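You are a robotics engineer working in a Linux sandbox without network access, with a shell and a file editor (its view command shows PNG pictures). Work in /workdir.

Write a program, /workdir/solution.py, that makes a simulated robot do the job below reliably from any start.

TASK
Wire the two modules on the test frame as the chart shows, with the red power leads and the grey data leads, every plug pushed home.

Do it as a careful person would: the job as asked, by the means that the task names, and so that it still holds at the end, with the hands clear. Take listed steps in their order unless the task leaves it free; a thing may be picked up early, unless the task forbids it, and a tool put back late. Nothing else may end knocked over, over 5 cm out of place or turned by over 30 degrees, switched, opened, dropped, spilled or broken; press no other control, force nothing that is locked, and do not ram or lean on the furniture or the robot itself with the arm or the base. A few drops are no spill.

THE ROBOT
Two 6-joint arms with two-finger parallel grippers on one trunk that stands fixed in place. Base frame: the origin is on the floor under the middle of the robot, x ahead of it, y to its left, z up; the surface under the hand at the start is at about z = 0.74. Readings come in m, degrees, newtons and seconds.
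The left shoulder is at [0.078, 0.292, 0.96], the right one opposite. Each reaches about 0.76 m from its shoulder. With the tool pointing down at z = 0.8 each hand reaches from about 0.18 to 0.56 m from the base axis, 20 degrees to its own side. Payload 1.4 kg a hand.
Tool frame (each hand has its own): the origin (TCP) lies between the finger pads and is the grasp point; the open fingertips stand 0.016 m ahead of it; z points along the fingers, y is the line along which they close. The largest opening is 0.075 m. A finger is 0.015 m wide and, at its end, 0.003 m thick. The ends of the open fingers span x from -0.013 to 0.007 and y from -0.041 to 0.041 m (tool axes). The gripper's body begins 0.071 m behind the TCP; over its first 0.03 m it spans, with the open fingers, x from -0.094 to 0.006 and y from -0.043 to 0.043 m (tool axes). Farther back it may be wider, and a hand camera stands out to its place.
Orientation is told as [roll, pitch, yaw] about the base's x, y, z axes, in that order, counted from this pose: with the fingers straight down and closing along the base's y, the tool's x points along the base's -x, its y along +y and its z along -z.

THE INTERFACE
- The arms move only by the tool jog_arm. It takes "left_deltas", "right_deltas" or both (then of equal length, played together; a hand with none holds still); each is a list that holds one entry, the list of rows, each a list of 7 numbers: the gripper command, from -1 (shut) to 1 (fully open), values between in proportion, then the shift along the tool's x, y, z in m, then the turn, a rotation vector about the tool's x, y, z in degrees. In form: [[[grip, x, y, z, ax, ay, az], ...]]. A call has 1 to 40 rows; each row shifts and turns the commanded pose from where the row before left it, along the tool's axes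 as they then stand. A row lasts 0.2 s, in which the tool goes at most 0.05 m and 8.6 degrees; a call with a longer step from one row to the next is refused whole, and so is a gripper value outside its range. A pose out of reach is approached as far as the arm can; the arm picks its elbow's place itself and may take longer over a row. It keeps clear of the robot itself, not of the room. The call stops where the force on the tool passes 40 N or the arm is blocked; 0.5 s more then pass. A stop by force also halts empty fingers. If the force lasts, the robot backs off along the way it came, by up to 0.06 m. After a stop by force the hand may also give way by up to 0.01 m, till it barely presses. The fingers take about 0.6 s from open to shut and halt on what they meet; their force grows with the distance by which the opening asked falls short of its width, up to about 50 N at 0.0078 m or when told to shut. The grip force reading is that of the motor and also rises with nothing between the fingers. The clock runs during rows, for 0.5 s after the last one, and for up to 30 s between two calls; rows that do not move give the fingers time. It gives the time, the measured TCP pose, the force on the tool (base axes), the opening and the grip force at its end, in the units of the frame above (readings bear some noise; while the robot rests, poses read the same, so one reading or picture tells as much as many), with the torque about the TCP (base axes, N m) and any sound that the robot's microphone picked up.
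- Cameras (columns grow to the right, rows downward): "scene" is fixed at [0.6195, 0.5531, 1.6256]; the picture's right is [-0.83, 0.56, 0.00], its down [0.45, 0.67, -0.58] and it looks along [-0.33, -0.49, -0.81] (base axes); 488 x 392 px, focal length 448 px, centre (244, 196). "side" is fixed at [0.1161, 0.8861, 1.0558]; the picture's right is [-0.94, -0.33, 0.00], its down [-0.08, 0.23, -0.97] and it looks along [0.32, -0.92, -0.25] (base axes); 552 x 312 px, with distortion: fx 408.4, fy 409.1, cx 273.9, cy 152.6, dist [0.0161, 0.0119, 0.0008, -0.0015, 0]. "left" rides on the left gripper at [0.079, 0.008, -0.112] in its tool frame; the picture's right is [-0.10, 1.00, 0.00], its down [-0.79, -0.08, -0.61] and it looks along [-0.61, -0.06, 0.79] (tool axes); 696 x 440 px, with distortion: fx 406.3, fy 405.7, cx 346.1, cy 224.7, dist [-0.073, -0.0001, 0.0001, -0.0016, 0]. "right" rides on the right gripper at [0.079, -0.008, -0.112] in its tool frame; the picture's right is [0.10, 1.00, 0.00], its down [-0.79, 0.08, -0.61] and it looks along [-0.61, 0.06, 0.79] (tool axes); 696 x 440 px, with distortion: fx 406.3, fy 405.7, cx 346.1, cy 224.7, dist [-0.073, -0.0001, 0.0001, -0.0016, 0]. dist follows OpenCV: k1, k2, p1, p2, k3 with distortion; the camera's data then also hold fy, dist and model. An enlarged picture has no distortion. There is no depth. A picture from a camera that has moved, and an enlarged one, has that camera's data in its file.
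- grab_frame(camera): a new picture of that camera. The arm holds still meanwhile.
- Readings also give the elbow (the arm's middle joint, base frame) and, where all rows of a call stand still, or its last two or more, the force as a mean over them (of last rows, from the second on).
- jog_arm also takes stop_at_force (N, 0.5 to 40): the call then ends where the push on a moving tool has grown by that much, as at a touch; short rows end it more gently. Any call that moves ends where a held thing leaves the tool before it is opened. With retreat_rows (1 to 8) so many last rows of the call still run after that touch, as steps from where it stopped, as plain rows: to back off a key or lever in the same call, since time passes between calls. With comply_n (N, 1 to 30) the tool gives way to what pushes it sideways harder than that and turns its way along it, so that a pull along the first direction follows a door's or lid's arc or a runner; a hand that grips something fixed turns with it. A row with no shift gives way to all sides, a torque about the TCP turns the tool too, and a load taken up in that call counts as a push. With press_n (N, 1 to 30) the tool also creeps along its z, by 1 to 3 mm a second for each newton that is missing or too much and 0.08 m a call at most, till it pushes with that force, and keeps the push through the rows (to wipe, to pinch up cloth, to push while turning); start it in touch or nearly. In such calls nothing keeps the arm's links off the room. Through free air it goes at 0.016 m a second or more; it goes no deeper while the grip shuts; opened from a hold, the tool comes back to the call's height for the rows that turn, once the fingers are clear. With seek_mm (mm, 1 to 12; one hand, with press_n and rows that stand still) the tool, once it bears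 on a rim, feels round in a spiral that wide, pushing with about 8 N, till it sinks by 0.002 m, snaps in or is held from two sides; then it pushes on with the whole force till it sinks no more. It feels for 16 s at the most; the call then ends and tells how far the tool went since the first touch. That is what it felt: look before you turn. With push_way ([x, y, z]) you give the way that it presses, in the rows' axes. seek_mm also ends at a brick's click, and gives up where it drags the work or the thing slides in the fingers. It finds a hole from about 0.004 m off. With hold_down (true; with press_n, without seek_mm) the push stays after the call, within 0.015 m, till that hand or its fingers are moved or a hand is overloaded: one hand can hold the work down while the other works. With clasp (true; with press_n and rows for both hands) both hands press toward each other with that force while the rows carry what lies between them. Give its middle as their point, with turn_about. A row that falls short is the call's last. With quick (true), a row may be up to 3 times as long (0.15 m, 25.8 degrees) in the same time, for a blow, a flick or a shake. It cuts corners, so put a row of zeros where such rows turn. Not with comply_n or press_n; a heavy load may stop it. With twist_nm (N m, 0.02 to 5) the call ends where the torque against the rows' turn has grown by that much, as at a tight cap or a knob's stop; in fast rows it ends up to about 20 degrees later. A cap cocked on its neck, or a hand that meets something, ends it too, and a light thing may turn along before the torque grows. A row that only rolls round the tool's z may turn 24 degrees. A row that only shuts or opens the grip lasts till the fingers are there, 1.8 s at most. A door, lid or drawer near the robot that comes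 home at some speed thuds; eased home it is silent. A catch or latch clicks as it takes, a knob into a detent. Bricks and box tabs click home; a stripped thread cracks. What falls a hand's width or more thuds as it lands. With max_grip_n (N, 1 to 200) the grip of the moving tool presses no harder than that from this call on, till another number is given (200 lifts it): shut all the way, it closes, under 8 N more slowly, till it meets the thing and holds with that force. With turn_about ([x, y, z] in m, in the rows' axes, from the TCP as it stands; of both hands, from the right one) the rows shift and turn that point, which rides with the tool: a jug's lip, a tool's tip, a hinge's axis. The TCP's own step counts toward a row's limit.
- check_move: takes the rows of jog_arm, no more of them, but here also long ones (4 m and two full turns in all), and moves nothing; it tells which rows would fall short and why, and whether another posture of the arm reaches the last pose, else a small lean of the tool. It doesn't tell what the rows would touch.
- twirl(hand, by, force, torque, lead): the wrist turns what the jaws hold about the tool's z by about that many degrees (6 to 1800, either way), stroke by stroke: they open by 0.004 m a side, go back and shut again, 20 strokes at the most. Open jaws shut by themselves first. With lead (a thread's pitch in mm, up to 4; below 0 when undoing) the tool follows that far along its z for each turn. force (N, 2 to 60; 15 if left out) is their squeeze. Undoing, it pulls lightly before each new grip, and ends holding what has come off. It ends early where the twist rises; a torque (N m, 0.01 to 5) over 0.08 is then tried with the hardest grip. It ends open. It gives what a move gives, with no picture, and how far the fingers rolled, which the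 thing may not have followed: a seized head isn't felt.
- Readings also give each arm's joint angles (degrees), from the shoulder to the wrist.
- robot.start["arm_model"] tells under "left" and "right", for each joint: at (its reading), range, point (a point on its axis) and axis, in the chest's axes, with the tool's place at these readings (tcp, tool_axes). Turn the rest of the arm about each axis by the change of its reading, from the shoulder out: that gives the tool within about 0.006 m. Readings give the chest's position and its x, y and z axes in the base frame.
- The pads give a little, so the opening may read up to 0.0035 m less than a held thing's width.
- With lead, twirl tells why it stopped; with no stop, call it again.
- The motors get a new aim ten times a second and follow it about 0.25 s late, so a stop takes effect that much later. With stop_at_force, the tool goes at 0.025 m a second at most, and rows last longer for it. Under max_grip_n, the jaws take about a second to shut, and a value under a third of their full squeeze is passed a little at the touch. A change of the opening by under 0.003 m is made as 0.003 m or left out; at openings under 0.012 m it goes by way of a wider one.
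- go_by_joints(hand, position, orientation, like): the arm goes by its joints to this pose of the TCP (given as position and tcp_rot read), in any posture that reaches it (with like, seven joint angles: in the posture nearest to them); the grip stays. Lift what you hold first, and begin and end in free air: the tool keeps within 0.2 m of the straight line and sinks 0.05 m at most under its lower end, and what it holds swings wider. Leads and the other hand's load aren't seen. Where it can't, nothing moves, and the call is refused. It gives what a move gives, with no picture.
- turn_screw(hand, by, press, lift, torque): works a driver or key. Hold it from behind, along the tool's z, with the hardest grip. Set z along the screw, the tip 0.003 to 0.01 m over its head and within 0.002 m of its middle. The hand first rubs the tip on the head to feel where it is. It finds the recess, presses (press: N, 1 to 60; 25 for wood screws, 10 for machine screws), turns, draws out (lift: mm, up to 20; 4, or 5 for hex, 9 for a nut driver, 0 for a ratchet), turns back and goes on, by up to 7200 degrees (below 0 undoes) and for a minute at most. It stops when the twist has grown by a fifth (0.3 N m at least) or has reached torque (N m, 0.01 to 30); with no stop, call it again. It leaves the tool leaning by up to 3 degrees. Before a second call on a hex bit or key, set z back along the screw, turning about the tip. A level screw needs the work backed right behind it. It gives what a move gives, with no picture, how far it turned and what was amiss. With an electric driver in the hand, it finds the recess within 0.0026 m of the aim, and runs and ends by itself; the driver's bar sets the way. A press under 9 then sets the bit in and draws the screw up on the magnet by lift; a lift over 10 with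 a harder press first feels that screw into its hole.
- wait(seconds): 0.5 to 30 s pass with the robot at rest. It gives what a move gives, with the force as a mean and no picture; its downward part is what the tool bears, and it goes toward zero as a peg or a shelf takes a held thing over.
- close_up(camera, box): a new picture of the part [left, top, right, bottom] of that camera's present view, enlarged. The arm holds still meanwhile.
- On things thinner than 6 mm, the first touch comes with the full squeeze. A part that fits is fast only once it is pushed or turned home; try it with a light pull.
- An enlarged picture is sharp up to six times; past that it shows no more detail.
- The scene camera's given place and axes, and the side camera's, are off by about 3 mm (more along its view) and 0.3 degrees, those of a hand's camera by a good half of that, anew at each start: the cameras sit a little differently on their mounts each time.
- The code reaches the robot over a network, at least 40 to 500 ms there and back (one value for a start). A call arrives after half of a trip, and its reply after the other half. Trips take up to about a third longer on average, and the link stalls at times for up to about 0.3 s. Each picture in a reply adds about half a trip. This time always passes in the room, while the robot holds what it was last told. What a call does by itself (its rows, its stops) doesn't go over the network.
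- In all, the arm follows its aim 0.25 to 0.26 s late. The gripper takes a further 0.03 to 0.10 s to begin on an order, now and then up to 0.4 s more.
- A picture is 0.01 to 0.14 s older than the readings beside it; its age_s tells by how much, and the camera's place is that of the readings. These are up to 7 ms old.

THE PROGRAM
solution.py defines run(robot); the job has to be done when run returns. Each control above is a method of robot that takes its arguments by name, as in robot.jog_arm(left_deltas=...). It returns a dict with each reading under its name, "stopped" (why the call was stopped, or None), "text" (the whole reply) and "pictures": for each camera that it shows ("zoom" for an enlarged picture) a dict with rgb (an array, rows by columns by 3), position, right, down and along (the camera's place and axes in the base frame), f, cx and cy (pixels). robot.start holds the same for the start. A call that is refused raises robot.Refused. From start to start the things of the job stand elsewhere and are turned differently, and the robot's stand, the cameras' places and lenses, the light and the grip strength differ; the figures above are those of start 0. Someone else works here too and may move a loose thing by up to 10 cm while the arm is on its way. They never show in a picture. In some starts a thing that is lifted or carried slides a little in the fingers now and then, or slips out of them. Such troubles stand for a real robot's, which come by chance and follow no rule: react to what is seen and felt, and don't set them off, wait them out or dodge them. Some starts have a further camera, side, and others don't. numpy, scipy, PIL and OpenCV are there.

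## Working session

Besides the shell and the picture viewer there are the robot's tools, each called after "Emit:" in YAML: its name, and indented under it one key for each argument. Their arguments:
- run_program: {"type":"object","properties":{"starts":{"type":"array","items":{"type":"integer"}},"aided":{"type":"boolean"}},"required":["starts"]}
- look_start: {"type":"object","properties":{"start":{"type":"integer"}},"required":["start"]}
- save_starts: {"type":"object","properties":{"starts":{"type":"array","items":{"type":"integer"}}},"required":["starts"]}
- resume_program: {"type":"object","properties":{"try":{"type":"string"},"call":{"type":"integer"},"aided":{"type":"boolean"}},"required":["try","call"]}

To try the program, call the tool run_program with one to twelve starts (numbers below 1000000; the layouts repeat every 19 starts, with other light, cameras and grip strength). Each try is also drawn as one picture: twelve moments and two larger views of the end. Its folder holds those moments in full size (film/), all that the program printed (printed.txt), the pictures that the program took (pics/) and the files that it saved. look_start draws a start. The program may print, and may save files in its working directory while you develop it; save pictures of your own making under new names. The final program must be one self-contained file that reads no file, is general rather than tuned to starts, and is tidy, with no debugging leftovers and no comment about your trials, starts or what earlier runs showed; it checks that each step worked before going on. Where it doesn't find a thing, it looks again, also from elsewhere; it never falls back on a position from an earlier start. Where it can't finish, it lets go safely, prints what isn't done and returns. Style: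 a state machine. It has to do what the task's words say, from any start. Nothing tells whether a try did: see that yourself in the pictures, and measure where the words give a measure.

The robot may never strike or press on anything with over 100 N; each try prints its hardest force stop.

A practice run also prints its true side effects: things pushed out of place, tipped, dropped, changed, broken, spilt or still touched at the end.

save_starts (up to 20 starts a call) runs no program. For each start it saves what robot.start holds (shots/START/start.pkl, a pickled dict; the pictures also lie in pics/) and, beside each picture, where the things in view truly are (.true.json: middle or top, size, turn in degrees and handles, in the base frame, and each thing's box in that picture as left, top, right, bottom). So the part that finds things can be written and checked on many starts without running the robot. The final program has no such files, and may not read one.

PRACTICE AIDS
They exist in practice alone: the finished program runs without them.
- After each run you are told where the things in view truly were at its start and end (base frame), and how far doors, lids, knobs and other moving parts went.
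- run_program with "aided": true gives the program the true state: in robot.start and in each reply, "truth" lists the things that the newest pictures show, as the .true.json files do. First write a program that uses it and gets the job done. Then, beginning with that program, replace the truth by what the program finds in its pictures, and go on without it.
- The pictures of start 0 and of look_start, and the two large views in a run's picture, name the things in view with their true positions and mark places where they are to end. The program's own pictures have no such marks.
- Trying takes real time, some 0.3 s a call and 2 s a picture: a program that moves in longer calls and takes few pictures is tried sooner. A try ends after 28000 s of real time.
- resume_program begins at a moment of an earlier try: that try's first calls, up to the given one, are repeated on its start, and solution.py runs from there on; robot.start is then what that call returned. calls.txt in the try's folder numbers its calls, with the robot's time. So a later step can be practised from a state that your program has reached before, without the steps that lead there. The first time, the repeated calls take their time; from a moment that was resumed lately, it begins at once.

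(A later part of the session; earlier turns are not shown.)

```bash
cd /workdir; cat src/60_sight.py src/70_plugs.py
```

```text
# ---------------------------------------------------------------- finding the test frame

def find_frame(view):
    """The test frame's rough pose, from the colours of its boxes; None if they aren't there."""
    step = 2 * MM
    colours, shown, places = view.from_above((0.15, -0.4), (0.7, 0.45), TABLE_Z + 37 * MM, step)
    red, green, blue = np.moveaxis(colours / (colours.sum(2, keepdims=True) + 30), 2, 0)
    marks = {"blue": blue - red, "green": 2 * (green - np.maximum(red, blue)),
             "sender": np.minimum(red, green) - blue - 0.1}
    x, y = np.meshgrid(np.arange(-80, 160, step / MM), np.arange(-200, 200, step / MM), indexing="ij")
    best_score, best = 0.04, None
    for yaw in np.arange(-24, 25, 2) * DEG:
        u, v = x * np.cos(yaw) + y * np.sin(yaw), y * np.cos(yaw) - x * np.sin(yaw)
        scores = 0
        for name, mark in marks.items():
            x0, x1, y0, y1, _ = BOXES[name]
            inside = ((u > x0) & (u < x1) & (v > y0) & (v < y1)).astype(np.float32)
            mark = (np.clip(mark, 0, 0.2) * shown).astype(np.float32)
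            scores = scores + cv2.matchTemplate(mark, inside - inside.mean(), cv2.TM_CCORR) / inside.sum() / 3
        if scores.max() > best_score:
            corner = places[np.unravel_index(scores.argmax(), scores.shape)]
            best_score = scores.max()
            best = pose(turn(Z * yaw), (corner[0] + 80 * MM, corner[1] + 200 * MM, TABLE_Z))
    return best


def levelled(frame, eye):
    """The frame's pose, swung about the eye that saw it till it is level, and set on the table."""
    swing = turn(np.cross(frame[:3, 2], Z))
    frame = pose(swing, eye - swing @ eye) @ frame
    return pose(turn(Z * np.arctan2(frame[1, 0], frame[0, 0])), (*frame[:2, 3], TABLE_Z))


def fit_frame(view, frame, doubt):
    """Fits the frame's outline near its expected pose, searching as widely as the doubt asks for."""
    def outline(_):
        return FRAME_OUTLINE

    points = apply(frame, FRAME_OUTLINE[::9, :3])
    points = points[view.shows(points)]
    if len(points) < 3:
        return None
    tries = [frame @ from_step(sign * step) for step in np.linalg.cholesky(doubt).T for sign in (-1, 1)]
    moved = [view.project(apply(each @ inverse(frame), points)) - view.project(points) for each in tries]
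    blur = np.sqrt((np.array(moved) ** 2).sum((0, 2)).mean() / 2)
    millimetre = view.focal[0] * MM / view.depth(points).mean()
    starts = [frame]
    if blur > 0.7 * millimetre:
        middle, along = points.mean(0), view.pose[:3, 2]
        wide = blur > 6 * millimetre
        candidates = [pose(place=middle + along * depth) @ pose(turn(along * roll * DEG)) @ pose(place=-middle) @ frame
                      for roll in (np.arange(-7.5, 8, 1.5) if wide else (-1, 0, 1))
                      for depth in ((-0.015, 0, 0.015) if wide else (0,))]
        found = best_slide(view, outline, candidates, min(3 * blur + 4, 90), max(1.2, 0.8 * millimetre), 2)
        starts += [where for _, where in found]
    reaches = np.maximum(np.array([3.5, 2.5, 1.6, 1.2, 1.0]) * millimetre, (4, 3.5, 3, 2.5, 2.5))
    return max((Fit(view, outline, start, doubt, reaches, frame) for start in starts), key=lambda fit: fit.amount)


def fit_fingers(view, arm):
    """The fingers' true pose, from their outline in the arm's own picture."""
    def outline(_):
        return finger_outline(arm.opening)

    tool, scale = arm.camera @ inverse(arm.given_mount), view.focal[0] / 400
    candidates = [tool @ shift(-0.6 * depth, 0, 0.8 * depth) for depth in (-0.004, 0, 0.004)]
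    start = pose(tool[:3, :3], best_slide(view, outline, candidates, 22 * scale, scale)[0][1][:3, 3])
    return Fit(view, outline, start, spread(0.15, 3), np.array([4, 2.5, 2, 1.5]) * scale, tool)

# ---------------------------------------------------------------- plugs: their poses, and how to take them

HINGE_X = -2 * MM  # where along the hand's x a plug's hinge is put
PIVOT_SLIP = {"power": (2, 0, 1.8), "data": (2, 0, -1.9)}  # how a plug shifts in the fingers as it is turned (mm)
HOLE = np.array([-0.7, 0.15]) * MM  # where a nose that is in its hole appears to be, in the seat's axes
FINGER_REST = np.array([5.5, 0, 10]) * MM  # where the fingers rest on a box's edge while a plug is turned


def place_of(thing):
    return thing[:3, 3]


def cube(place, half):
    return np.array(place) + box_corners(-half, half, -half, half, -half, half)


def lying(place, heading, tilt=0.0, roll=0.0):
    """Pose of a plug whose nose has this heading and dips by the tilt."""
    return pose(turn(Z * heading) @ turn(Y * tilt) @ np.c_[Z, -Y, X] @ turn(Z * roll), place)


def attitude(plug):
    """Heading, tilt and roll of a plug's pose."""
    return np.arctan2(plug[1, 2], plug[0, 2]), -np.arcsin(plug[2, 2]), np.arctan2(-plug[2, 1], plug[2, 0])


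def wrapped(angle):
    return (angle + np.pi) % (2 * np.pi) - np.pi


def lean_of(held):
    """The angle from a held plug's nose to the fingers; it is the hand's lean when the plug stands upright."""
    return np.arctan2(held[0, 2], held[2, 2])


def trails(plugs):
    """Points of the table where these plugs and their cables lie, if those run straight."""
    lengths = np.outer(np.linspace(0, -0.18, 19), Z)
    return np.reshape([apply(lying(place_of(plug), attitude(plug)[0]), lengths)[:, :2] for plug in plugs], (-1, 2))


def merit(fit):
    return fit.support * fit.amount ** 0.3


def level_spread(plug, tipping, turning, sideways, height):
    """Covariance of a lying plug's pose, from standard deviations about and along level axes (degrees, mm)."""
    level = adjoint(pose(plug[:3, :3].T))
    return level @ spread((tipping, tipping, turning), (sideways, sideways, height)) @ level.T


def fit_plug(view, outline, candidates, reach, covariance, expected=None, count=4, resting=False):
    """The best fit of a plug that is within reach (mm) of one of the candidate poses; None if none shows."""
    millimetre = view.focal[0] * MM / view.depth(place_of(candidates[0]))
    blur = max(1.2, min(0.8, 0.06 * reach + 0.1) * millimetre)
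    starts = [where for _, where in best_slide(view, outline, candidates, reach * millimetre, blur, count)]
    reaches = np.maximum(np.array([2.2, 1.5, 1.0, 0.7, 0.5]) * millimetre, 2.5)
    if resting:
        starts += [Fit(view, outline, start, level_spread(start, 0.3, 10, 6, 0.5), reaches[[0, 0, 1, 2]]).pose
                   for start in starts]
    fits = [Fit(view, outline, start, covariance, reaches[2 * (k >= count):], expected)
            for k, start in enumerate(starts)]
    return max(fits, key=merit, default=None)


def fit_lying(view, shape, place, headings, tilts=(0, 16), rolls=np.arange(0, 180, 22.5)):
    """A plug that lies near this place, rolled and tilted in any way."""
    candidates = [lying(place, heading, tilt * DEG, roll * DEG)
                  for heading, tilt, roll in itertools.product(headings, tilts, rolls)]
    fit = fit_plug(view, shape.outline, candidates, 15, spread(15, 8), count=6, resting=True)
    if fit is None or not fit.amount:
        return None
    height = apply(fit.pose, shape.corners)[:, 2].min() - TABLE_Z
    sight = unit(place_of(fit.pose) - view.eye)
    rested = pose(place=sight * -(height + 0.4 * MM) / sight[2]) @ fit.pose
    if height < 6 * MM or fit.support < 0.8:
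        return fit_plug(view, shape.outline, [rested], 1.5, spread(8, 2), rested)
    return fit


def fit_held(view, outline, tool, held, play):
    """A plug between the fingers, near where it is thought to be held.

    The play tells how far it may be off: in lean (degrees), across the line of sight and along it (mm).
    """
    turning, sliding, sinking = play
    centred = pose(turn(Y * lean_of(held)), held[:3, 3] * (1, 0, 1))
    sight = unit((centred[:3, 3] - apply(inverse(tool), view.eye)) * (1, 0, 1))
    axes = adjoint(pose(centred[:3, :3].T @ np.c_[np.cross(Y, sight), Y, sight]))
    covariance = axes @ spread((1.5, turning, 1.5), (sliding, 1, sinking)) @ axes.T
    steps = int(np.ceil(turning / 3))
    candidates = [tool @ pose(place=sight * depth * MM) @ centred @ pose(turn(Y * 5 * step * DEG))
                  for step in range(-steps, steps + 1) for depth in ((-sinking, 0, sinking) if sinking > 3 else (0,))]
    return fit_plug(view, outline, candidates, 2 * sliding + 1, covariance, tool @ centred)


class Terrain:
    """What the hand has to keep clear of: blocks that stand on the table, each in axes of its own."""

    ROOM = [(-300, 900, -900, -482, 900), (225, 900, -330, 330, 30), (255, 900, -330, 330, 100),
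            (300, 900, -330, 330, 270), (-200, 900, 480, 900, 45)]

    def __init__(self, frame=None, seated=(), loose=()):
        self.blocks = [(ROBOT_AXES, block) for block in (PLATFORM, *SHOULDERS)]
        if frame is not None:
            self.blocks += [(frame, block) for block in (*BOXES.values(), PLATE, PANELS, *self.ROOM)]
        for kind, (x, y, z) in map(SOCKETS.get, seated):
            self.blocks.append((frame, (x - 6.5, x + 6.5, y - BODY[kind][1], y + BODY[kind][1], z + 24)))
            self.blocks.append((frame, (x - 4, x + 4, y - 4, y + 4, z + 38)))
        for plug in loose:
            self.blocks.append((pose(turn(Z * attitude(plug)[0]), (*plug[:2, 3], TABLE_Z)), (-13, 19, -11, 11, 13)))

    def clearance(self, points):
        least = (points[:, 2].min() - TABLE_Z) / MM + 2
        for where, (x0, x1, y0, y1, top) in self.blocks:
            x, y, z = apply(inverse(where), points).T / MM
            least = min(least, np.maximum.reduce([x0 - x, x - x1, y0 - y, y - y1, z - top]).min())
        return least * MM

    def hides(self, eye, points):
        """Which of the points lie in a block or behind one, as seen from the eye."""
        hidden = np.zeros(len(points), bool)
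        for where, (x0, x1, y0, y1, top) in self.blocks:
            local = inverse(where)
            hidden |= hidden_by_box(apply(local, eye) / MM, apply(local, points) / MM, (x0, y0, -9), (x1, y1, top))
        return hidden

    def room_for(self, tool, opening):
        return self.clearance(apply(tool, hand_points(round(opening, 3))))

    def raised(self, tool, opening, clearance):
        """The tool's pose, raised till the hand has this clearance (by 0.1 m at most)."""
        for height in np.arange(0, 0.1, 0.005):
            if self.room_for(shift(0, 0, height) @ tool, opening) >= clearance:
                break
        return shift(0, 0, height) @ tool


class Grasp:
    """A way to take a lying plug: across which faces, and with how much of a lean toward its nose."""

    PLAY = 12 * MM

    def __init__(self, plug, kind, quarter, lean, depth):
        self.shape = SHAPES[kind, quarter % 2 == 1]
        self.quarter, self.lean, self.depth = quarter, lean, depth
        self.opening = self.shape.width + self.PLAY
        self.plug = plug @ pose(turn(Z * quarter * np.pi / 2))
        heading, tilt, self.roll = attitude(self.plug)
        self.followed = np.clip(self.roll, -28 * DEG, 28 * DEG)
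        axes = turn(Y * (90 - lean) * DEG)
        lowest = (np.array([(5, 0, 16), (-6, 0, 16), (-16.8, 0, 5)]) * MM @ axes[:, 0]).min()
        x = HINGE_X - (axes @ self.shape.hinge)[0]
        self.held = pose(axes, (x, 0, (lowest + depth * MM - x * axes[0, 0]) / axes[2, 0]))
        self.tool = lying(plug[:3, 3], heading, tilt, self.followed) @ inverse(self.held)


def plan_grasp(arm, terrain, plug, kind, leans=range(50, -16, -5), spare=0.0):
    """The best grasp that is within reach and clear, with room to spare beside the fingers; None if there is none."""
    ways = []
    for quarter in range(4):
        roll = abs(attitude(plug @ pose(turn(Z * quarter * np.pi / 2)))[2]) / DEG
        ways += [(min(lean, 30) + 0.1 * lean + 6 * depth - 1.5 * roll - 15 * (quarter % 2), quarter, lean, depth)
                 for lean, depth in itertools.product(leans, (4.5, 3)) if roll < 60]
    for _, *way in sorted(ways, reverse=True):
        grasp = Grasp(plug, kind, *way)
        heel = apply(grasp.tool, [(-0.093, side * 0.055, -0.053) for side in (-1, 1)])
        if (heel[:, 2].min() > TABLE_Z + 8 * MM
                and all(terrain.room_for(grasp.tool, grasp.opening + wider) > 2 * MM for wider in {0.0, 2 * spare})
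                and arm.aim(grasp.tool)[2] > 3 * DEG):
            return grasp
    return None


def plan_slide(arm, terrain, plug, kind, tether):
    """How to slide a plug, under the shut fingertips, to where it can be taken; None if there is no way.

    Gives the hand's pose on the plug and the shift. The tether is where the lead's other end is plugged in, if it is.
    """
    skin = apply(plug, SHAPES[kind, False].skin)
    here, top = place_of(plug), np.r_[plug[:2, 3], skin[:, 2].max()]
    least = min(terrain.clearance(skin + 1 * MM * Z), 1 * MM) - 0.5 * MM
    ways = [turn(Z * angle * DEG) @ X * length * MM
            for length in (30, 45, 60, 80, 110, 150, 190) for angle in range(0, 360, 20)]

    def cost(way):
        pull = [np.linalg.norm(here + way - end) - max(np.linalg.norm(here - end), 0.13) for end in tether]
        return np.linalg.norm(way) + max([0] + pull)

    for way in sorted(ways, key=cost):
        goal = lying(np.r_[(here + way)[:2], TABLE_Z + 6.5 * MM], attitude(plug)[0])
        if (all(terrain.clearance(skin + 1 * MM * Z + way * part) > least for part in np.linspace(0.1, 1, 10))
                and plan_grasp(arm, terrain, goal, kind, (10, -5), 8 * MM)):
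            for pitch, roll, yaw in itertools.product((-5, -20, 15, -35), (0, 15, -15), (0, 30, -30, 60, -60, 90, -90)):
                tool = pose(tool_axes(roll, pitch, yaw), top) @ shift(-2 * MM, 0, -16.5 * MM)
                path = [pose(place=way * part) @ tool for part in np.linspace(0, 1, 5)]
                if (all(terrain.room_for(shift(0, 0, 3 * MM) @ each, 0) > 2.5 * MM for each in path)
                        and all(arm.aim(each)[2] > 3 * DEG for each in path[::4])):
                    return tool, way
    return None


def plan_pivot(arm, terrain, frame, shape, held, wanted):
    """How to turn a held plug toward the wanted lean against the back of a box; None if there is no room.

    The nose meets the wall first; then the fingers come to rest on the wall's top edge and rock upright
    on it. Gives the hand's poses before they touch, those after, and the plug's pose in the hand at the end.
    """
    hinge = apply(held, shape.hinge) * (1, 0, 1)
    corners = np.array([(shape.nose[0], 0, 20), (shape.body[0], 0, 12)]) * MM - shape.hinge

    def out(tilt):
        return (corners @ turn(Y * tilt)[0]).max()

    def lean_on_wall(pitch):
        tilts = np.arange(-10, 60) * DEG
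        return pitch + np.interp((FINGER_REST - hinge) @ turn(-Y * pitch)[0], list(map(out, tilts)), tilts)

    def hand(edge, pitch, point):
        return frame @ pose(tool_axes(0, -pitch / DEG, 0), edge) @ shift(*-point)

    def paths(edge, pitches):
        first, last = lean_of(held) - pitches[0], lean_on_wall(pitches[0]) - pitches[0]
        tilts = np.linspace(first, last, 2 + int(abs(first - last) / (8 * DEG)))
        drops = np.array([corners[0] @ turn(Y * tilt)[2] for tilt in tilts])
        deepest = drops[-1] - (FINGER_REST - hinge) @ turn(-Y * pitches[0])[2]
        depths = np.interp(tilts, [last, max(last, 30 * DEG) + DEG], [deepest, 13 * MM])
        free = [hand(edge + (out(tilt) + 3 * MM * (tilt == first), 0, drop - depth), pitches[0], hinge)
                for tilt, drop, depth in zip(tilts[:-1], drops, depths)]
        return free, [hand(edge, pitch, FINGER_REST) for pitch in pitches]

    here = apply(inverse(frame), arm.tool[:3, 3])
    edges = [np.array([x1, y, top]) * MM for _, x1, y0, y1, top in (BOXES["supply"], BOXES["sender"])
             for y in np.arange(y0 + 18, y1 - 16, 6)]
    least = next((pitch for pitch in np.arange(-18, 30) * DEG if lean_on_wall(pitch) >= wanted), 30 * DEG)
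    for end in least + np.arange(0, 22, 3) * DEG:
        start = max(end, min(lean_of(held) - 42 * DEG, 45 * DEG))
        pitches = np.linspace(start, end, 2 + int((start - end) / (9 * DEG)))
        for edge in sorted(edges, key=lambda edge: abs(edge[1] - here[1])):
            free, resting = paths(edge, pitches)
            if all(terrain.room_for(pose(place=4 * MM * frame[:3, 0]) @ tool, shape.width) > 1 * MM
                   and arm.aim(tool)[2] > 2 * DEG for tool in (resting[0], resting[-1])):
                swing = pose(turn(Y * (lean_on_wall(end) - lean_of(held))), hinge + np.array(PIVOT_SLIP[shape.kind]) * MM)
                return free, resting, swing @ shift(*-hinge) @ held
    return None


def viewpoint(arm, terrain, place, yaw):
    """A pose of the open hand from which its camera sees this place well, or None."""
    for turned, pitch in itertools.product((yaw, yaw / 2, 0), (0, -15, 15, 25, 35, -30)):
        tool = pose(tool_axes(0, pitch, turned / DEG), place) @ shift(0.014, 0, -0.065)
        tool = terrain.raised(tool, 0.075, 12 * MM)
        eye = apply(tool, arm.mount[:3, 3])
        if (not terrain.hides(eye, place + box_corners(-10, 10, -10, 10, 8, 10)).any()
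                and terrain.room_for(tool, 0.075) > 10 * MM and arm.aim(tool)[2] > 3 * DEG):
            return tool
    return None


def resting_pose(arm, middle):
    """Where a hand is out of the other one's way, if the work lies at this y."""
    return pose(tool_axes(0, 0, 0), (0.22, 0.5 * middle + 0.33 * SIDE[arm.hand], 1.02))


def free_place(arm, terrain, frame, shape, held, sockets, loose, liked):
    """The hand's pose for laying a held plug down: in the clear, in reach of its other end, and near a liked place."""
    best, best_score = None, -np.inf
    for pitch in {np.clip(90 - lean_of(held) / DEG, -30, most) for most in (30, 8)}:
        axes = tool_axes(0, pitch, 0)
        drop = min(apply(pose(axes) @ held, shape.corners)[:, 2].min(), -17 * MM)
        for x, y in itertools.product(np.arange(-130, 141, 20) * MM, np.arange(0, 381, 20) * MM):
            place = apply(frame, (x, y * SIDE[arm.hand], 2 * MM - drop))
            tool = pose(axes, place)
            away = cdist(place[:2] + np.outer((0, 0.04, 0.08, 0.12), (1, 0)), trails(loose)).min(initial=0.05)
            taut = max([np.linalg.norm(place - place_of(seat(frame, socket, 0))) - 0.24 for socket in sockets] + [0])
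            room = min(terrain.room_for(shift(0, 0, 0.04) @ tool, 0.075), 0.04)
            score = 2 * away - 4 * taut + room - 0.2 * np.linalg.norm(place[:2] - liked) + 0.001 * pitch
            if score > best_score and terrain.room_for(tool, 0.06) > 0 and arm.aim(tool)[2] > 3 * DEG:
                best, best_score = tool, score
    return best


def seat(frame, socket, yaw):
    """Pose of a plug that is home in the socket, for a hand of this yaw (degrees)."""
    return frame @ pose(tool_axes(0, 0, yaw), (np.array(SOCKETS[socket][1]) + (0, 0, 12)) * MM)


def likeliest_hole(rims):
    """Where to set the nose down, in the seat's axes, after it has met the rim at these places."""
    spots = np.stack(np.meshgrid(np.arange(-4, 4.1, 0.2), np.arange(-2, 2.05, 0.1)), -1) * MM
    chance = np.exp(-0.5 * (((spots - HOLE) / (0.9 * MM, 0.4 * MM)) ** 2).sum(-1))
    for rim in rims:
        chance *= np.where((np.abs(spots - rim[:2]) < (0.9 * MM, 0.45 * MM)).all(-1), 0.2, 1)
    return spots.reshape(-1, 2)[cv2.GaussianBlur(chance, (0, 0), 2.5).argmax()]


def upright_grip(lean):
    """Pose in the hand of a plug that is held for pushing in."""
    axes = turn(Y * lean)
    return pose(axes, np.array([-1, 0, 16]) * MM - axes[:, 2] * 4 * MM)


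def least_lean(arm, where):
    """The least lean at which the arm reaches a seat and the space over it."""
    for lean in np.arange(6, 60, 2) * DEG:
        if all(arm.aim(shift(0, 0, up) @ where @ inverse(upright_grip(lean)))[2] > 6 * DEG for up in (0, 0.035)):
            return lean
    return np.pi / 2
```

```bash
cd /workdir; cat src/80_find.py; sed -n 1,300p src/90_job.py
```

```text
# ---------------------------------------------------------------- finding loose plugs

ALL_HEADINGS = np.arange(0, 360, 10) * DEG
TABLE_CORNER = np.array([-180, -464]) * MM  # the near right one, in the test frame's axes


def peaks_of(score, least):
    """The cells at which a map peaks above the least, the highest first."""
    peaks = (score == cv2.dilate(score, np.ones((13, 13)))) & (score > least)
    return np.argwhere(peaks)[np.argsort(-score[peaks])]


def blobs(mark, usable, least):
    """The cells round which a patch of a plug's size stands out from its ground."""
    mark = np.where(usable, mark - np.median(mark[usable]), 0)
    ground = (cv2.medianBlur(np.clip(128 + 80 * mark, 0, 255).astype(np.uint8), 41) - 128.0) / 80
    contrast = cv2.GaussianBlur(((mark - ground) * usable).astype(np.float32), (0, 0), 1)
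    core = cv2.erode(contrast, cv2.getStructuringElement(cv2.MORPH_ELLIPSE, (7, 7)))
    return peaks_of(cv2.GaussianBlur(np.maximum(core, 0), (0, 0), 2.5), least)


def cable_ends(cable):
    """The cells just beyond the ends of the lines in a map."""
    offsets = np.mgrid[-9:10, -9:10].astype(np.float32)
    disc = np.float32(np.hypot(*offsets) < 9.5)
    amount = cv2.filter2D(cable, -1, disc)
    inward = np.dstack([cv2.filter2D(cable, -1, disc * each) for each in offsets]) / (amount[..., None] + 5)
    cells = peaks_of(cv2.GaussianBlur(np.linalg.norm(inward, axis=2) * cable * (amount < 100), (0, 0), 1.5), 1.5)
    return np.clip(np.round(cells - 9 * unit(inward[tuple(cells.T)])), 0, np.subtract(cable.shape, 1)).astype(int)


def plug_spots(view, kind, frame, terrain):
    """Likely places of plugs on the table: dark patches for data; ends of red cables and white patches for power."""
    colours, shown, places = view.from_above((0.12, -0.6), (0.64, 0.6), TABLE_Z + 7 * MM, 1.5 * MM)
    usable = shown & (apply(inverse(frame), places)[..., :2] > TABLE_CORNER).all(-1)
    usable[usable] = ~terrain.hides(view.eye, places[usable] - 3 * MM * Z)
    if usable.sum() < 500:
        return []
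    level = np.log(colours + 8)
    if kind == "data":
        cells = blobs(-level.mean(2), usable, 0.2)
    else:
        red = level[..., 0] - level[..., 1:].max(2)
        cable = np.clip((red - np.median(red[usable])) / 0.3 - 1, 0, 1) * shown
        cells = np.vstack([cable_ends(np.float32(cable)), blobs(level[..., 2], usable, 0.07)])
    spots = []
    for cell in map(tuple, cells):
        if usable[cell] and all(np.linalg.norm(places[cell] - spot) > 16 * MM for spot in spots):
            spots.append(places[cell])
    return spots


def unlike_a_pair(one, other):
    """How far (mm) two plugs are from lying side by side like those of one lead."""
    first, second = attitude(one)[0], attitude(other)[0]
    turned = wrapped(first - second)
    along, across, _ = turn(-Z * (second + turned / 2)) @ (place_of(one) - place_of(other)) / MM
    return np.linalg.norm([along, abs(across) - 42, min(0.3 * abs(turned) / DEG, 20)])


def loose_end(plugs, before, count):
    """Which plug belongs to the lead that has one end plugged in; None if that can't be told.

    There should be count plugs. That lead has been dragged since they lay at the poses before,
    while the plugs of an untouched lead lie where they were, or at least side by side.
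    """
    moved = [k for k, plug in enumerate(plugs) if count == 1 or all(gap(plug, old)[0] > 12 * MM for old in before)]
    if len(moved) == 1 and (count == 1 or len(plugs) >= len(before) > 0):
        return moved[0]
    single = [k for k in range(3) if len(plugs) == 3 and unlike_a_pair(plugs[k - 1], plugs[k - 2]) < 10]
    return single[0] if len(single) == 1 else None


def by_likeness(plug, others):
    """The other plugs, beginning with the one that is likeliest to be the other end of this one's lead."""
    return sorted(others, key=lambda other: unlike_a_pair(plug, other))


def crossing(plug, others):
    """The place where the plug's lead may lie across another one; None if it lies clear."""
    others = by_likeness(plug, others)
    if len(others) < 2:
        return None
    own = trails([plug, others[0]])
    near = cdist(own, trails(others[1:])).min(1) < 12 * MM
    return own[near].mean(0) if near.any() else None


def open_spot(frame, side, loose):
    """Where to let a hanging plug down: on this side of the test frame, and short of the loose leads if there is room."""
    def score(spot):
        track = spot + np.outer((0, 0.03, 0.06, 0.09), (1, 0))
        plugs = cdist(track, trails(loose)[::19]).min(initial=0.05)
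        return plugs + 0.3 * cdist(track, trails(loose)).min(initial=0.03) - 0.15 * abs(spot[1] - frame[1, 3] - 0.27 * side)

    return max((np.array([x, frame[1, 3] + side * y]) for x in (0.26, 0.3) for y in np.arange(0.23, 0.4, 0.02)), key=score)


def fit_seated(view, kind, home):
    """A plug that stands in the socket, at home or above it."""
    def outline(eye):
        points = SHAPES[kind, False].outline(eye)
        return points[points[:, 2] < 12.5 * MM]

    tries = [shift(0, 0, height * MM) @ home for height in (0, 2, 4, 6)]
    covariance = spread(1, (0.2, 0.2, 3))
    reaches = np.maximum(np.array([1.5, 1.0, 0.7, 0.5]) * view.focal[0] * MM / view.depth(place_of(home)), 2.5)
    return max((Fit(view, outline, start, covariance, reaches) for start in tries), key=merit)

# ---------------------------------------------------------------- the job

# The chart's leads, in the order of work.
WIRING = [("green OUT", "blue IN"), ("C", "green 5 V"), ("blue 5 V", "A"), ("Y", "green IN")]
SPARES = {"power": ("A", "B"), "data": ("X", "Y")}  # sockets in which a plug can wait, while they are free
OWN_HAND = {"power": "left", "data": "right"}
CONTRAST = {"power": -1, "data": 1}  # white plugs are brighter than what is behind them, black ones darker
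NOSE_TIP = shift(0, 0, 20 * MM)
END_FOR_END = pose(turn(X * np.pi))
RIM = 7.8 * MM  # how far from home a nose is that stands on its socket's rim
PIVOT_GRIP, TOUCH, TRIAL_PUSH, FIRM_PUSH, HARD_PUSH = 4, 3, 12, 30, 38  # newtons
# How far a held plug may be from where it is thought to be (see fit_held).
PLAY = {"taken": (4, 2, 0.7), "turned": (8, 2.5, 1.2), "unplugged": (2, 1, 0.3), "seen": (6, 2, 1), "slipped": (36, 7, 6)}
HANG = 0.5  # the height over the table from which a lead hangs free
MOST_SETBACKS, MOST_FRESH_STARTS = 24, 10
CALIBRATION_POSES = [((0, 0, 0), (-0.05, 0.04, 0.22)), ((0, 20, 0), (-0.04, 0.1, 0.12)),
                     ((0, -45, 0), (-0.02, 0.08, 0.12)), ((0, -45, 0), (0, -0.06, 0.12)),
                     ((0, 10, -40), (-0.02, 0.1, 0.16)), ((0, 0, 30), (-0.02, -0.05, 0.15))]
SURVEY_POSES = [(0, (-0.05, 0.27, 0.25)), (20, (-0.11, 0.19, 0.18)), (7, (-0.12, 0.36, 0.23)), (0, (0.03, 0.31, 0.25))]


class Setback(Exception):
    """A step didn't work."""


class Job:
    """The state machine. Each state is a method that gives the next one."""

    def __init__(self, robot):
        self.rig = Rig(robot)
        self.frame = self.arm = self.shape = self.held = None
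        self.lead, self.plugged = WIRING[0], {}
        self.loose, self.awkward, self.pressed_again = [], [], []
        self.setbacks = self.fresh_starts = self.surveys = self.pops = 0
        self.calibrated = self.verified = False

    def run(self):
        state = self.locate
        while state:
            try:
                state = state()
            except (Setback, self.rig.robot.Refused) as setback:
                print("Setback:", setback)
                self.setbacks += 1
                state = self.recover if self.setbacks <= MOST_SETBACKS + 3 else None
        for first, second in self.open_leads:
            print(f"Not done: the lead from {first} to {second}.")
        if not self.open_leads:
            print("All leads are plugged in." if self.verified else "Not done: the last check of the plugs.")

    # ---- helpers

    @property
    def open_leads(self):
        return [lead for lead in WIRING if any(self.plugged.get(socket) != lead for socket in lead)]

    @property
    def used(self):
        """The sockets that the lead in work is plugged into."""
        return [socket for socket, lead in self.plugged.items() if lead == self.lead]

    @property
    def missing(self):
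        return [socket for socket in self.lead if socket not in self.plugged]

    @property
    def kind(self):
        return SOCKETS[self.lead[0]][0]

    @property
    def terrain(self):
        return Terrain(self.frame, self.plugged, self.loose)

    @property
    def target(self):
        """The pose of the plug to be taken; end for end, if the hand can only take it backward."""
        return self.plug @ END_FOR_END if self.backward else self.plug

    @property
    def nose(self):
        return place_of(self.held @ NOSE_TIP)

    @property
    def miss(self):
        """The step from where the nose's tip is at home, as last seen, to where it is."""
        return step_between(self.home, self.arm.tool @ self.held @ NOSE_TIP)

    @property
    def snapped(self):
        return self.rig.heard.count("snap") > self.snaps

    def check(self, stopped):
        if stopped:
            raise Setback(stopped)

    def check_hold(self):
        if abs(self.arm.opening + 1 * MM - self.shape.width) > 2.5 * MM:
            raise Setback("the plug isn't held by its faces")

    def travel(self, goal, clearance, stride=0.03):
        """Takes the hand to a pose, passing over everything by the clearance."""
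        arm, terrain = self.arm, self.terrain
        points = hand_points(round(arm.opening, 3))[::3]
        if self.held is not None:
            points = np.vstack([points, apply(self.held, self.shape.corners)])
        start = arm.tool
        lowest = max(start[2, 3], goal[2, 3])
        for level in lowest + np.arange(0, max(TABLE_Z + 0.26 - lowest, 0.001), 0.012):
            ends = [shift(0, 0, level - end[2, 3]) @ end for end in (start, goal)]
            if all(terrain.clearance(apply(between(*ends, part), points) - Z * clearance) > 2 * MM
                   for part in np.linspace(0, 1, 11)):
                break
        self.check(self.rig.sweep(arm, ends[0], *self.over_other_end(*ends), ends[1], goal, stride=stride))
        if gap(arm.tool, goal)[0] > 0.04:
            raise Setback("the hand doesn't get to its place")

    def over_other_end(self, start, goal):
        """Where a held plug has to pass high over its lead's other end, so that the cable can't wind round the hand."""
        poses = []
        for socket in self.used if self.held is not None else ():
            end = place_of(seat(self.frame, socket, 0))
            if (start[1, 3] - end[1]) * (goal[1, 3] - end[1]) < 0:
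                x = min((start[0, 3] + goal[0, 3]) / 2, end[0] - 0.04)
                poses = [pose(tool[:3, :3], (x, end[1] + 0.05 * np.sign(tool[1, 3] - end[1]), TABLE_Z + 0.2))
                         for tool in (start, goal)]
        return poses

    def take_over(self, arm):
        """Makes this the working arm, with the other one out of its way."""
        if self.arm is not arm:
            self.travel(resting_pose(self.arm, self.frame[1, 3]), 0.12, 0.04)
            self.arm = arm

    def sight_frame(self):
        """Refits the arm's errors with a look at the test frame; gives the view, and whether the frame showed well."""
        view = self.rig.look(self.arm)
        fit = fit_frame(view, self.frame, self.arm.doubt(self.frame))
        seen = fit is not None and fit.support > 0.6 and fit.amount > 20
        if seen:
            self.arm.learn(view, fit, self.frame)
            view.pose = self.arm.camera
        return view, seen

    def look_at_held(self):
        return self.rig.look(self.arm, cube(apply(self.arm.tool @ self.held, Z * 2 * MM), 28))

    def sight_held(self, *tools):
        """Refits the held plug's pose from here and from these poses, whose backgrounds blend away."""
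        self.check_hold()
        arm, views, contrast = self.arm, [self.look_at_held()], CONTRAST[self.kind]
        for tool in tools:
            self.check(self.rig.move(arm, tool))
            views.append(self.look_at_held())
        view = views[-1]
        view.rgb = (np.max if contrast > 0 else np.min)([each.rgb for each in views], axis=0)
        outline = functools.partial(self.shape.outline, contrast=contrast * bool(tools))
        fit = fit_held(view, outline, arm.tool, self.held, self.play)
        if fit is not None and fit.support < 0.85:
            slipped = fit_held(view, outline, arm.tool, self.held, PLAY["slipped"])
            fit = fit if merit(fit) > 0.8 * merit(slipped) else slipped
        if fit is None or fit.support < 0.6:
            raise Setback("the plug in the hand can't be made out")
        self.held, self.play = inverse(arm.tool) @ fit.pose, PLAY["seen"]

    def sight_socket(self):
        """Looks past the held plug for where its nose's tip is at home."""
        view = self.look_at_held()
        for hull in self.shape.hulls:
            view.block(apply(self.arm.tool @ self.held, hull), 8)
        fit = fit_frame(view, self.frame, self.arm.doubt(self.frame))
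        if fit is not None and fit.support > 0.4:
            self.home = seat(fit.pose, self.socket, self.yaw) @ NOSE_TIP

    def nose_to(self, spot, height):
        """Brings the nose's tip to this height over a spot of the socket's rim, upright if the arm allows."""
        arm, tip = self.arm, self.home @ shift(*spot, -RIM - height)
        in_hand = inverse(self.held @ NOSE_TIP)
        reading = arm.aim(tip @ in_hand, arm.joints)[0]
        easing = arm.eased(reading, arm.joints)[0][:3, :3] @ reading[:3, :3].T
        self.check(self.rig.move(arm, pose(easing @ tip[:3, :3], place_of(tip)) @ in_hand, stride=0.003))

    def hover(self, spot):
        """Steers the nose's tip by sight till it is just over this spot."""
        self.nose_to(spot, 6 * MM)
        self.nose_to(spot, 3 * MM)
        for _ in range(5):
            self.nose_to(spot, 2.5 * MM)
            self.sight_socket()
            if (np.abs(self.miss[3:5] - spot) < (0.8 * MM, 0.5 * MM)).all():
                break

    def push(self, force, height=4 * MM):
        """Lowers the nose toward this height over home and pushes; gives the height at which it is seen to rest."""
        self.rig.press(self.arm, self.nose, max(0.0, -self.miss[5] - height), force)
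        self.sight_socket()
        return -self.miss[5]

    def settle_on_rim(self):
        """Moves the held plug's pose along the line of sight till its nose stands on the rim."""
        sight = unit(self.nose - self.arm.mount[:3, 3])
        sinking = (inverse(self.home) @ self.arm.tool)[2, :3] @ sight
        self.held = pose(place=sight * (-RIM - self.miss[5]) / sinking) @ self.held

    def sight_seated(self, socket):
        """How far the plug in a socket stands over its home, as this hand's camera sees it; None if none shows."""
        home = seat(self.frame, socket, 0)
        view = self.rig.look(self.arm, cube(place_of(home), 40))
        blocked = view.blocked.copy()
        for other in self.plugged:
            view.block(apply(seat(self.frame, other, 0), box_corners(-8, 8, -14, 14, -24, 12)), 4)
        frame = fit_frame(view, self.frame, self.arm.doubt(self.frame))
        if frame is None or frame.support < 0.4:
            return None
        view.blocked, home = blocked, seat(frame.pose, socket, 0)
        fit = fit_seated(view, SOCKETS[socket][0], home)
        return -step_between(home, fit.pose)[5] if fit.support > 0.6 else None

    def find_plugs(self, arm, count):
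        """Looks over the arm's side of the table from one place after another till so many loose plugs are known."""
        shape, plugs = SHAPES[self.kind, False], self.loose
        for pitch, place in SURVEY_POSES:
            place = apply(self.frame, np.multiply(place, (1, SIDE[arm.hand], 1)))
            tool = pose(tool_axes(0, pitch, 0), (max(place[0], 0.22), *place[1:]))
            if arm.eased(arm.aim(tool)[0], arm.rest)[2] < 0:
                continue
            self.take_over(arm)
            arm.grip = -1.0
            self.travel(tool, 0.12, 0.04)
            spots = plug_spots(self.sight_frame()[0], self.kind, self.frame, Terrain(self.frame, self.plugged))
            for spot in spots[:count + 3]:
                if all(np.linalg.norm(spot - place_of(plug)) > 17 * MM for plug in plugs):
                    view = self.rig.look(arm, cube(spot, 28))
                    fit = fit_lying(view, shape, spot, ALL_HEADINGS, (0,), (0, 45, 90, 135))
                    if (fit is not None and fit.support > 0.7 and fit.amount > 45
                            and all(gap(fit.pose, plug)[0] > 12 * MM for plug in plugs)):
                        plugs.append(fit.pose)
                if len(plugs) == count:
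                    return

    def best_seat(self, arm, socket, edgewise):
        """The least lean at which the arm reaches the socket, and the hand's yaw for it."""
        yaws = (-90 * SIDE[arm.hand], 90 * SIDE[arm.hand]) if edgewise else (0,)
        return min(((least_lean(arm, seat(self.frame, socket, yaw)), yaw) for yaw in yaws), key=lambda way: way[0])

    def leans_too_far(self):
        """Whether the held plug can't be pushed in, as it would turn or the hand's camera meet the robot's body."""
        tool = seat(self.frame, self.socket, self.yaw) @ inverse(self.held)
        cramped = Terrain().room_for(tool, self.shape.width) < 4 * MM
        return lean_of(self.held) > max(self.least_lean + 12 * DEG, 0 if cramped else 42 * DEG)

    def loosen(self, force):
        self.rig.jog(self.arm, [STILL] * 5, max_grip_n=force)

    # ---- states

    def locate(self):
        """Finds the test frame with the scene camera, or else with a hand's camera."""
        rig = self.rig
        for self.arm in rig.arms.values():
            self.check(rig.sweep(self.arm, resting_pose(self.arm, 0), stride=0.04))
        view = View(rig.picture("scene"))
        rough = find_frame(view)
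        if rough is not None:
            view = View(rig.picture("scene", view.box_round(apply(rough, box_corners(-70, 140, -180, 180, 0, 40)))))
            fit = fit_frame(view, rough, spread((0.3, 0.3, 2), (8, 8, 2)))
            if fit is not None and fit.support > 0.75:
                self.frame = levelled(fit.pose, view.eye)
                return self.calibrate
        for place in ((0.32, -0.02, 0.99), (0.28, -0.1, 0.97), (0.38, -0.05, 0.97), (0.3, 0.06, 0.97)):
            self.arm.grip = -1.0
            self.check(rig.sweep(self.arm, pose(tool_axes(0, 0, 0), place), stride=0.04))
            view = rig.look(self.arm)
            rough = find_frame(view)
            fit = None if rough is None else fit_frame(view, rough, spread(3, (8, 8, 15)))
            if fit is not None and fit.support > 0.75:
                self.frame = levelled(fit.pose, view.eye)
                return self.calibrate
        raise Setback("the test frame isn't to be seen")

    def calibrate(self):
        """Learns how each arm's readings differ from the truth."""
        rig = self.rig
        for arm in rig.arms.values():
            self.take_over(arm)
            if arm.opening < 0.07:
                rig.set_opening(arm, 0.075)
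            view = rig.look(arm, apply(arm.tool, box_corners(-20, 10, -62, 62, -20, 20)), blocking=False)
            arm.mount = inverse(fit_fingers(view, arm).pose) @ arm.camera
            arm.grip, side = -1.0, SIDE[arm.hand]
            for (roll, pitch, yaw), (x, y, z) in CALIBRATION_POSES:
                self.travel(self.frame @ pose(tool_axes(roll, pitch, yaw * side), (x, y * side, z)), 0.02, 0.04)
                self.sight_frame()
        self.calibrated = True
        return self.choose

    def choose(self):
        """Decides what to do next."""
        self.slides = self.pivots = self.presented = 0
        if self.setbacks > MOST_SETBACKS or self.verified:
            return self.finish
```

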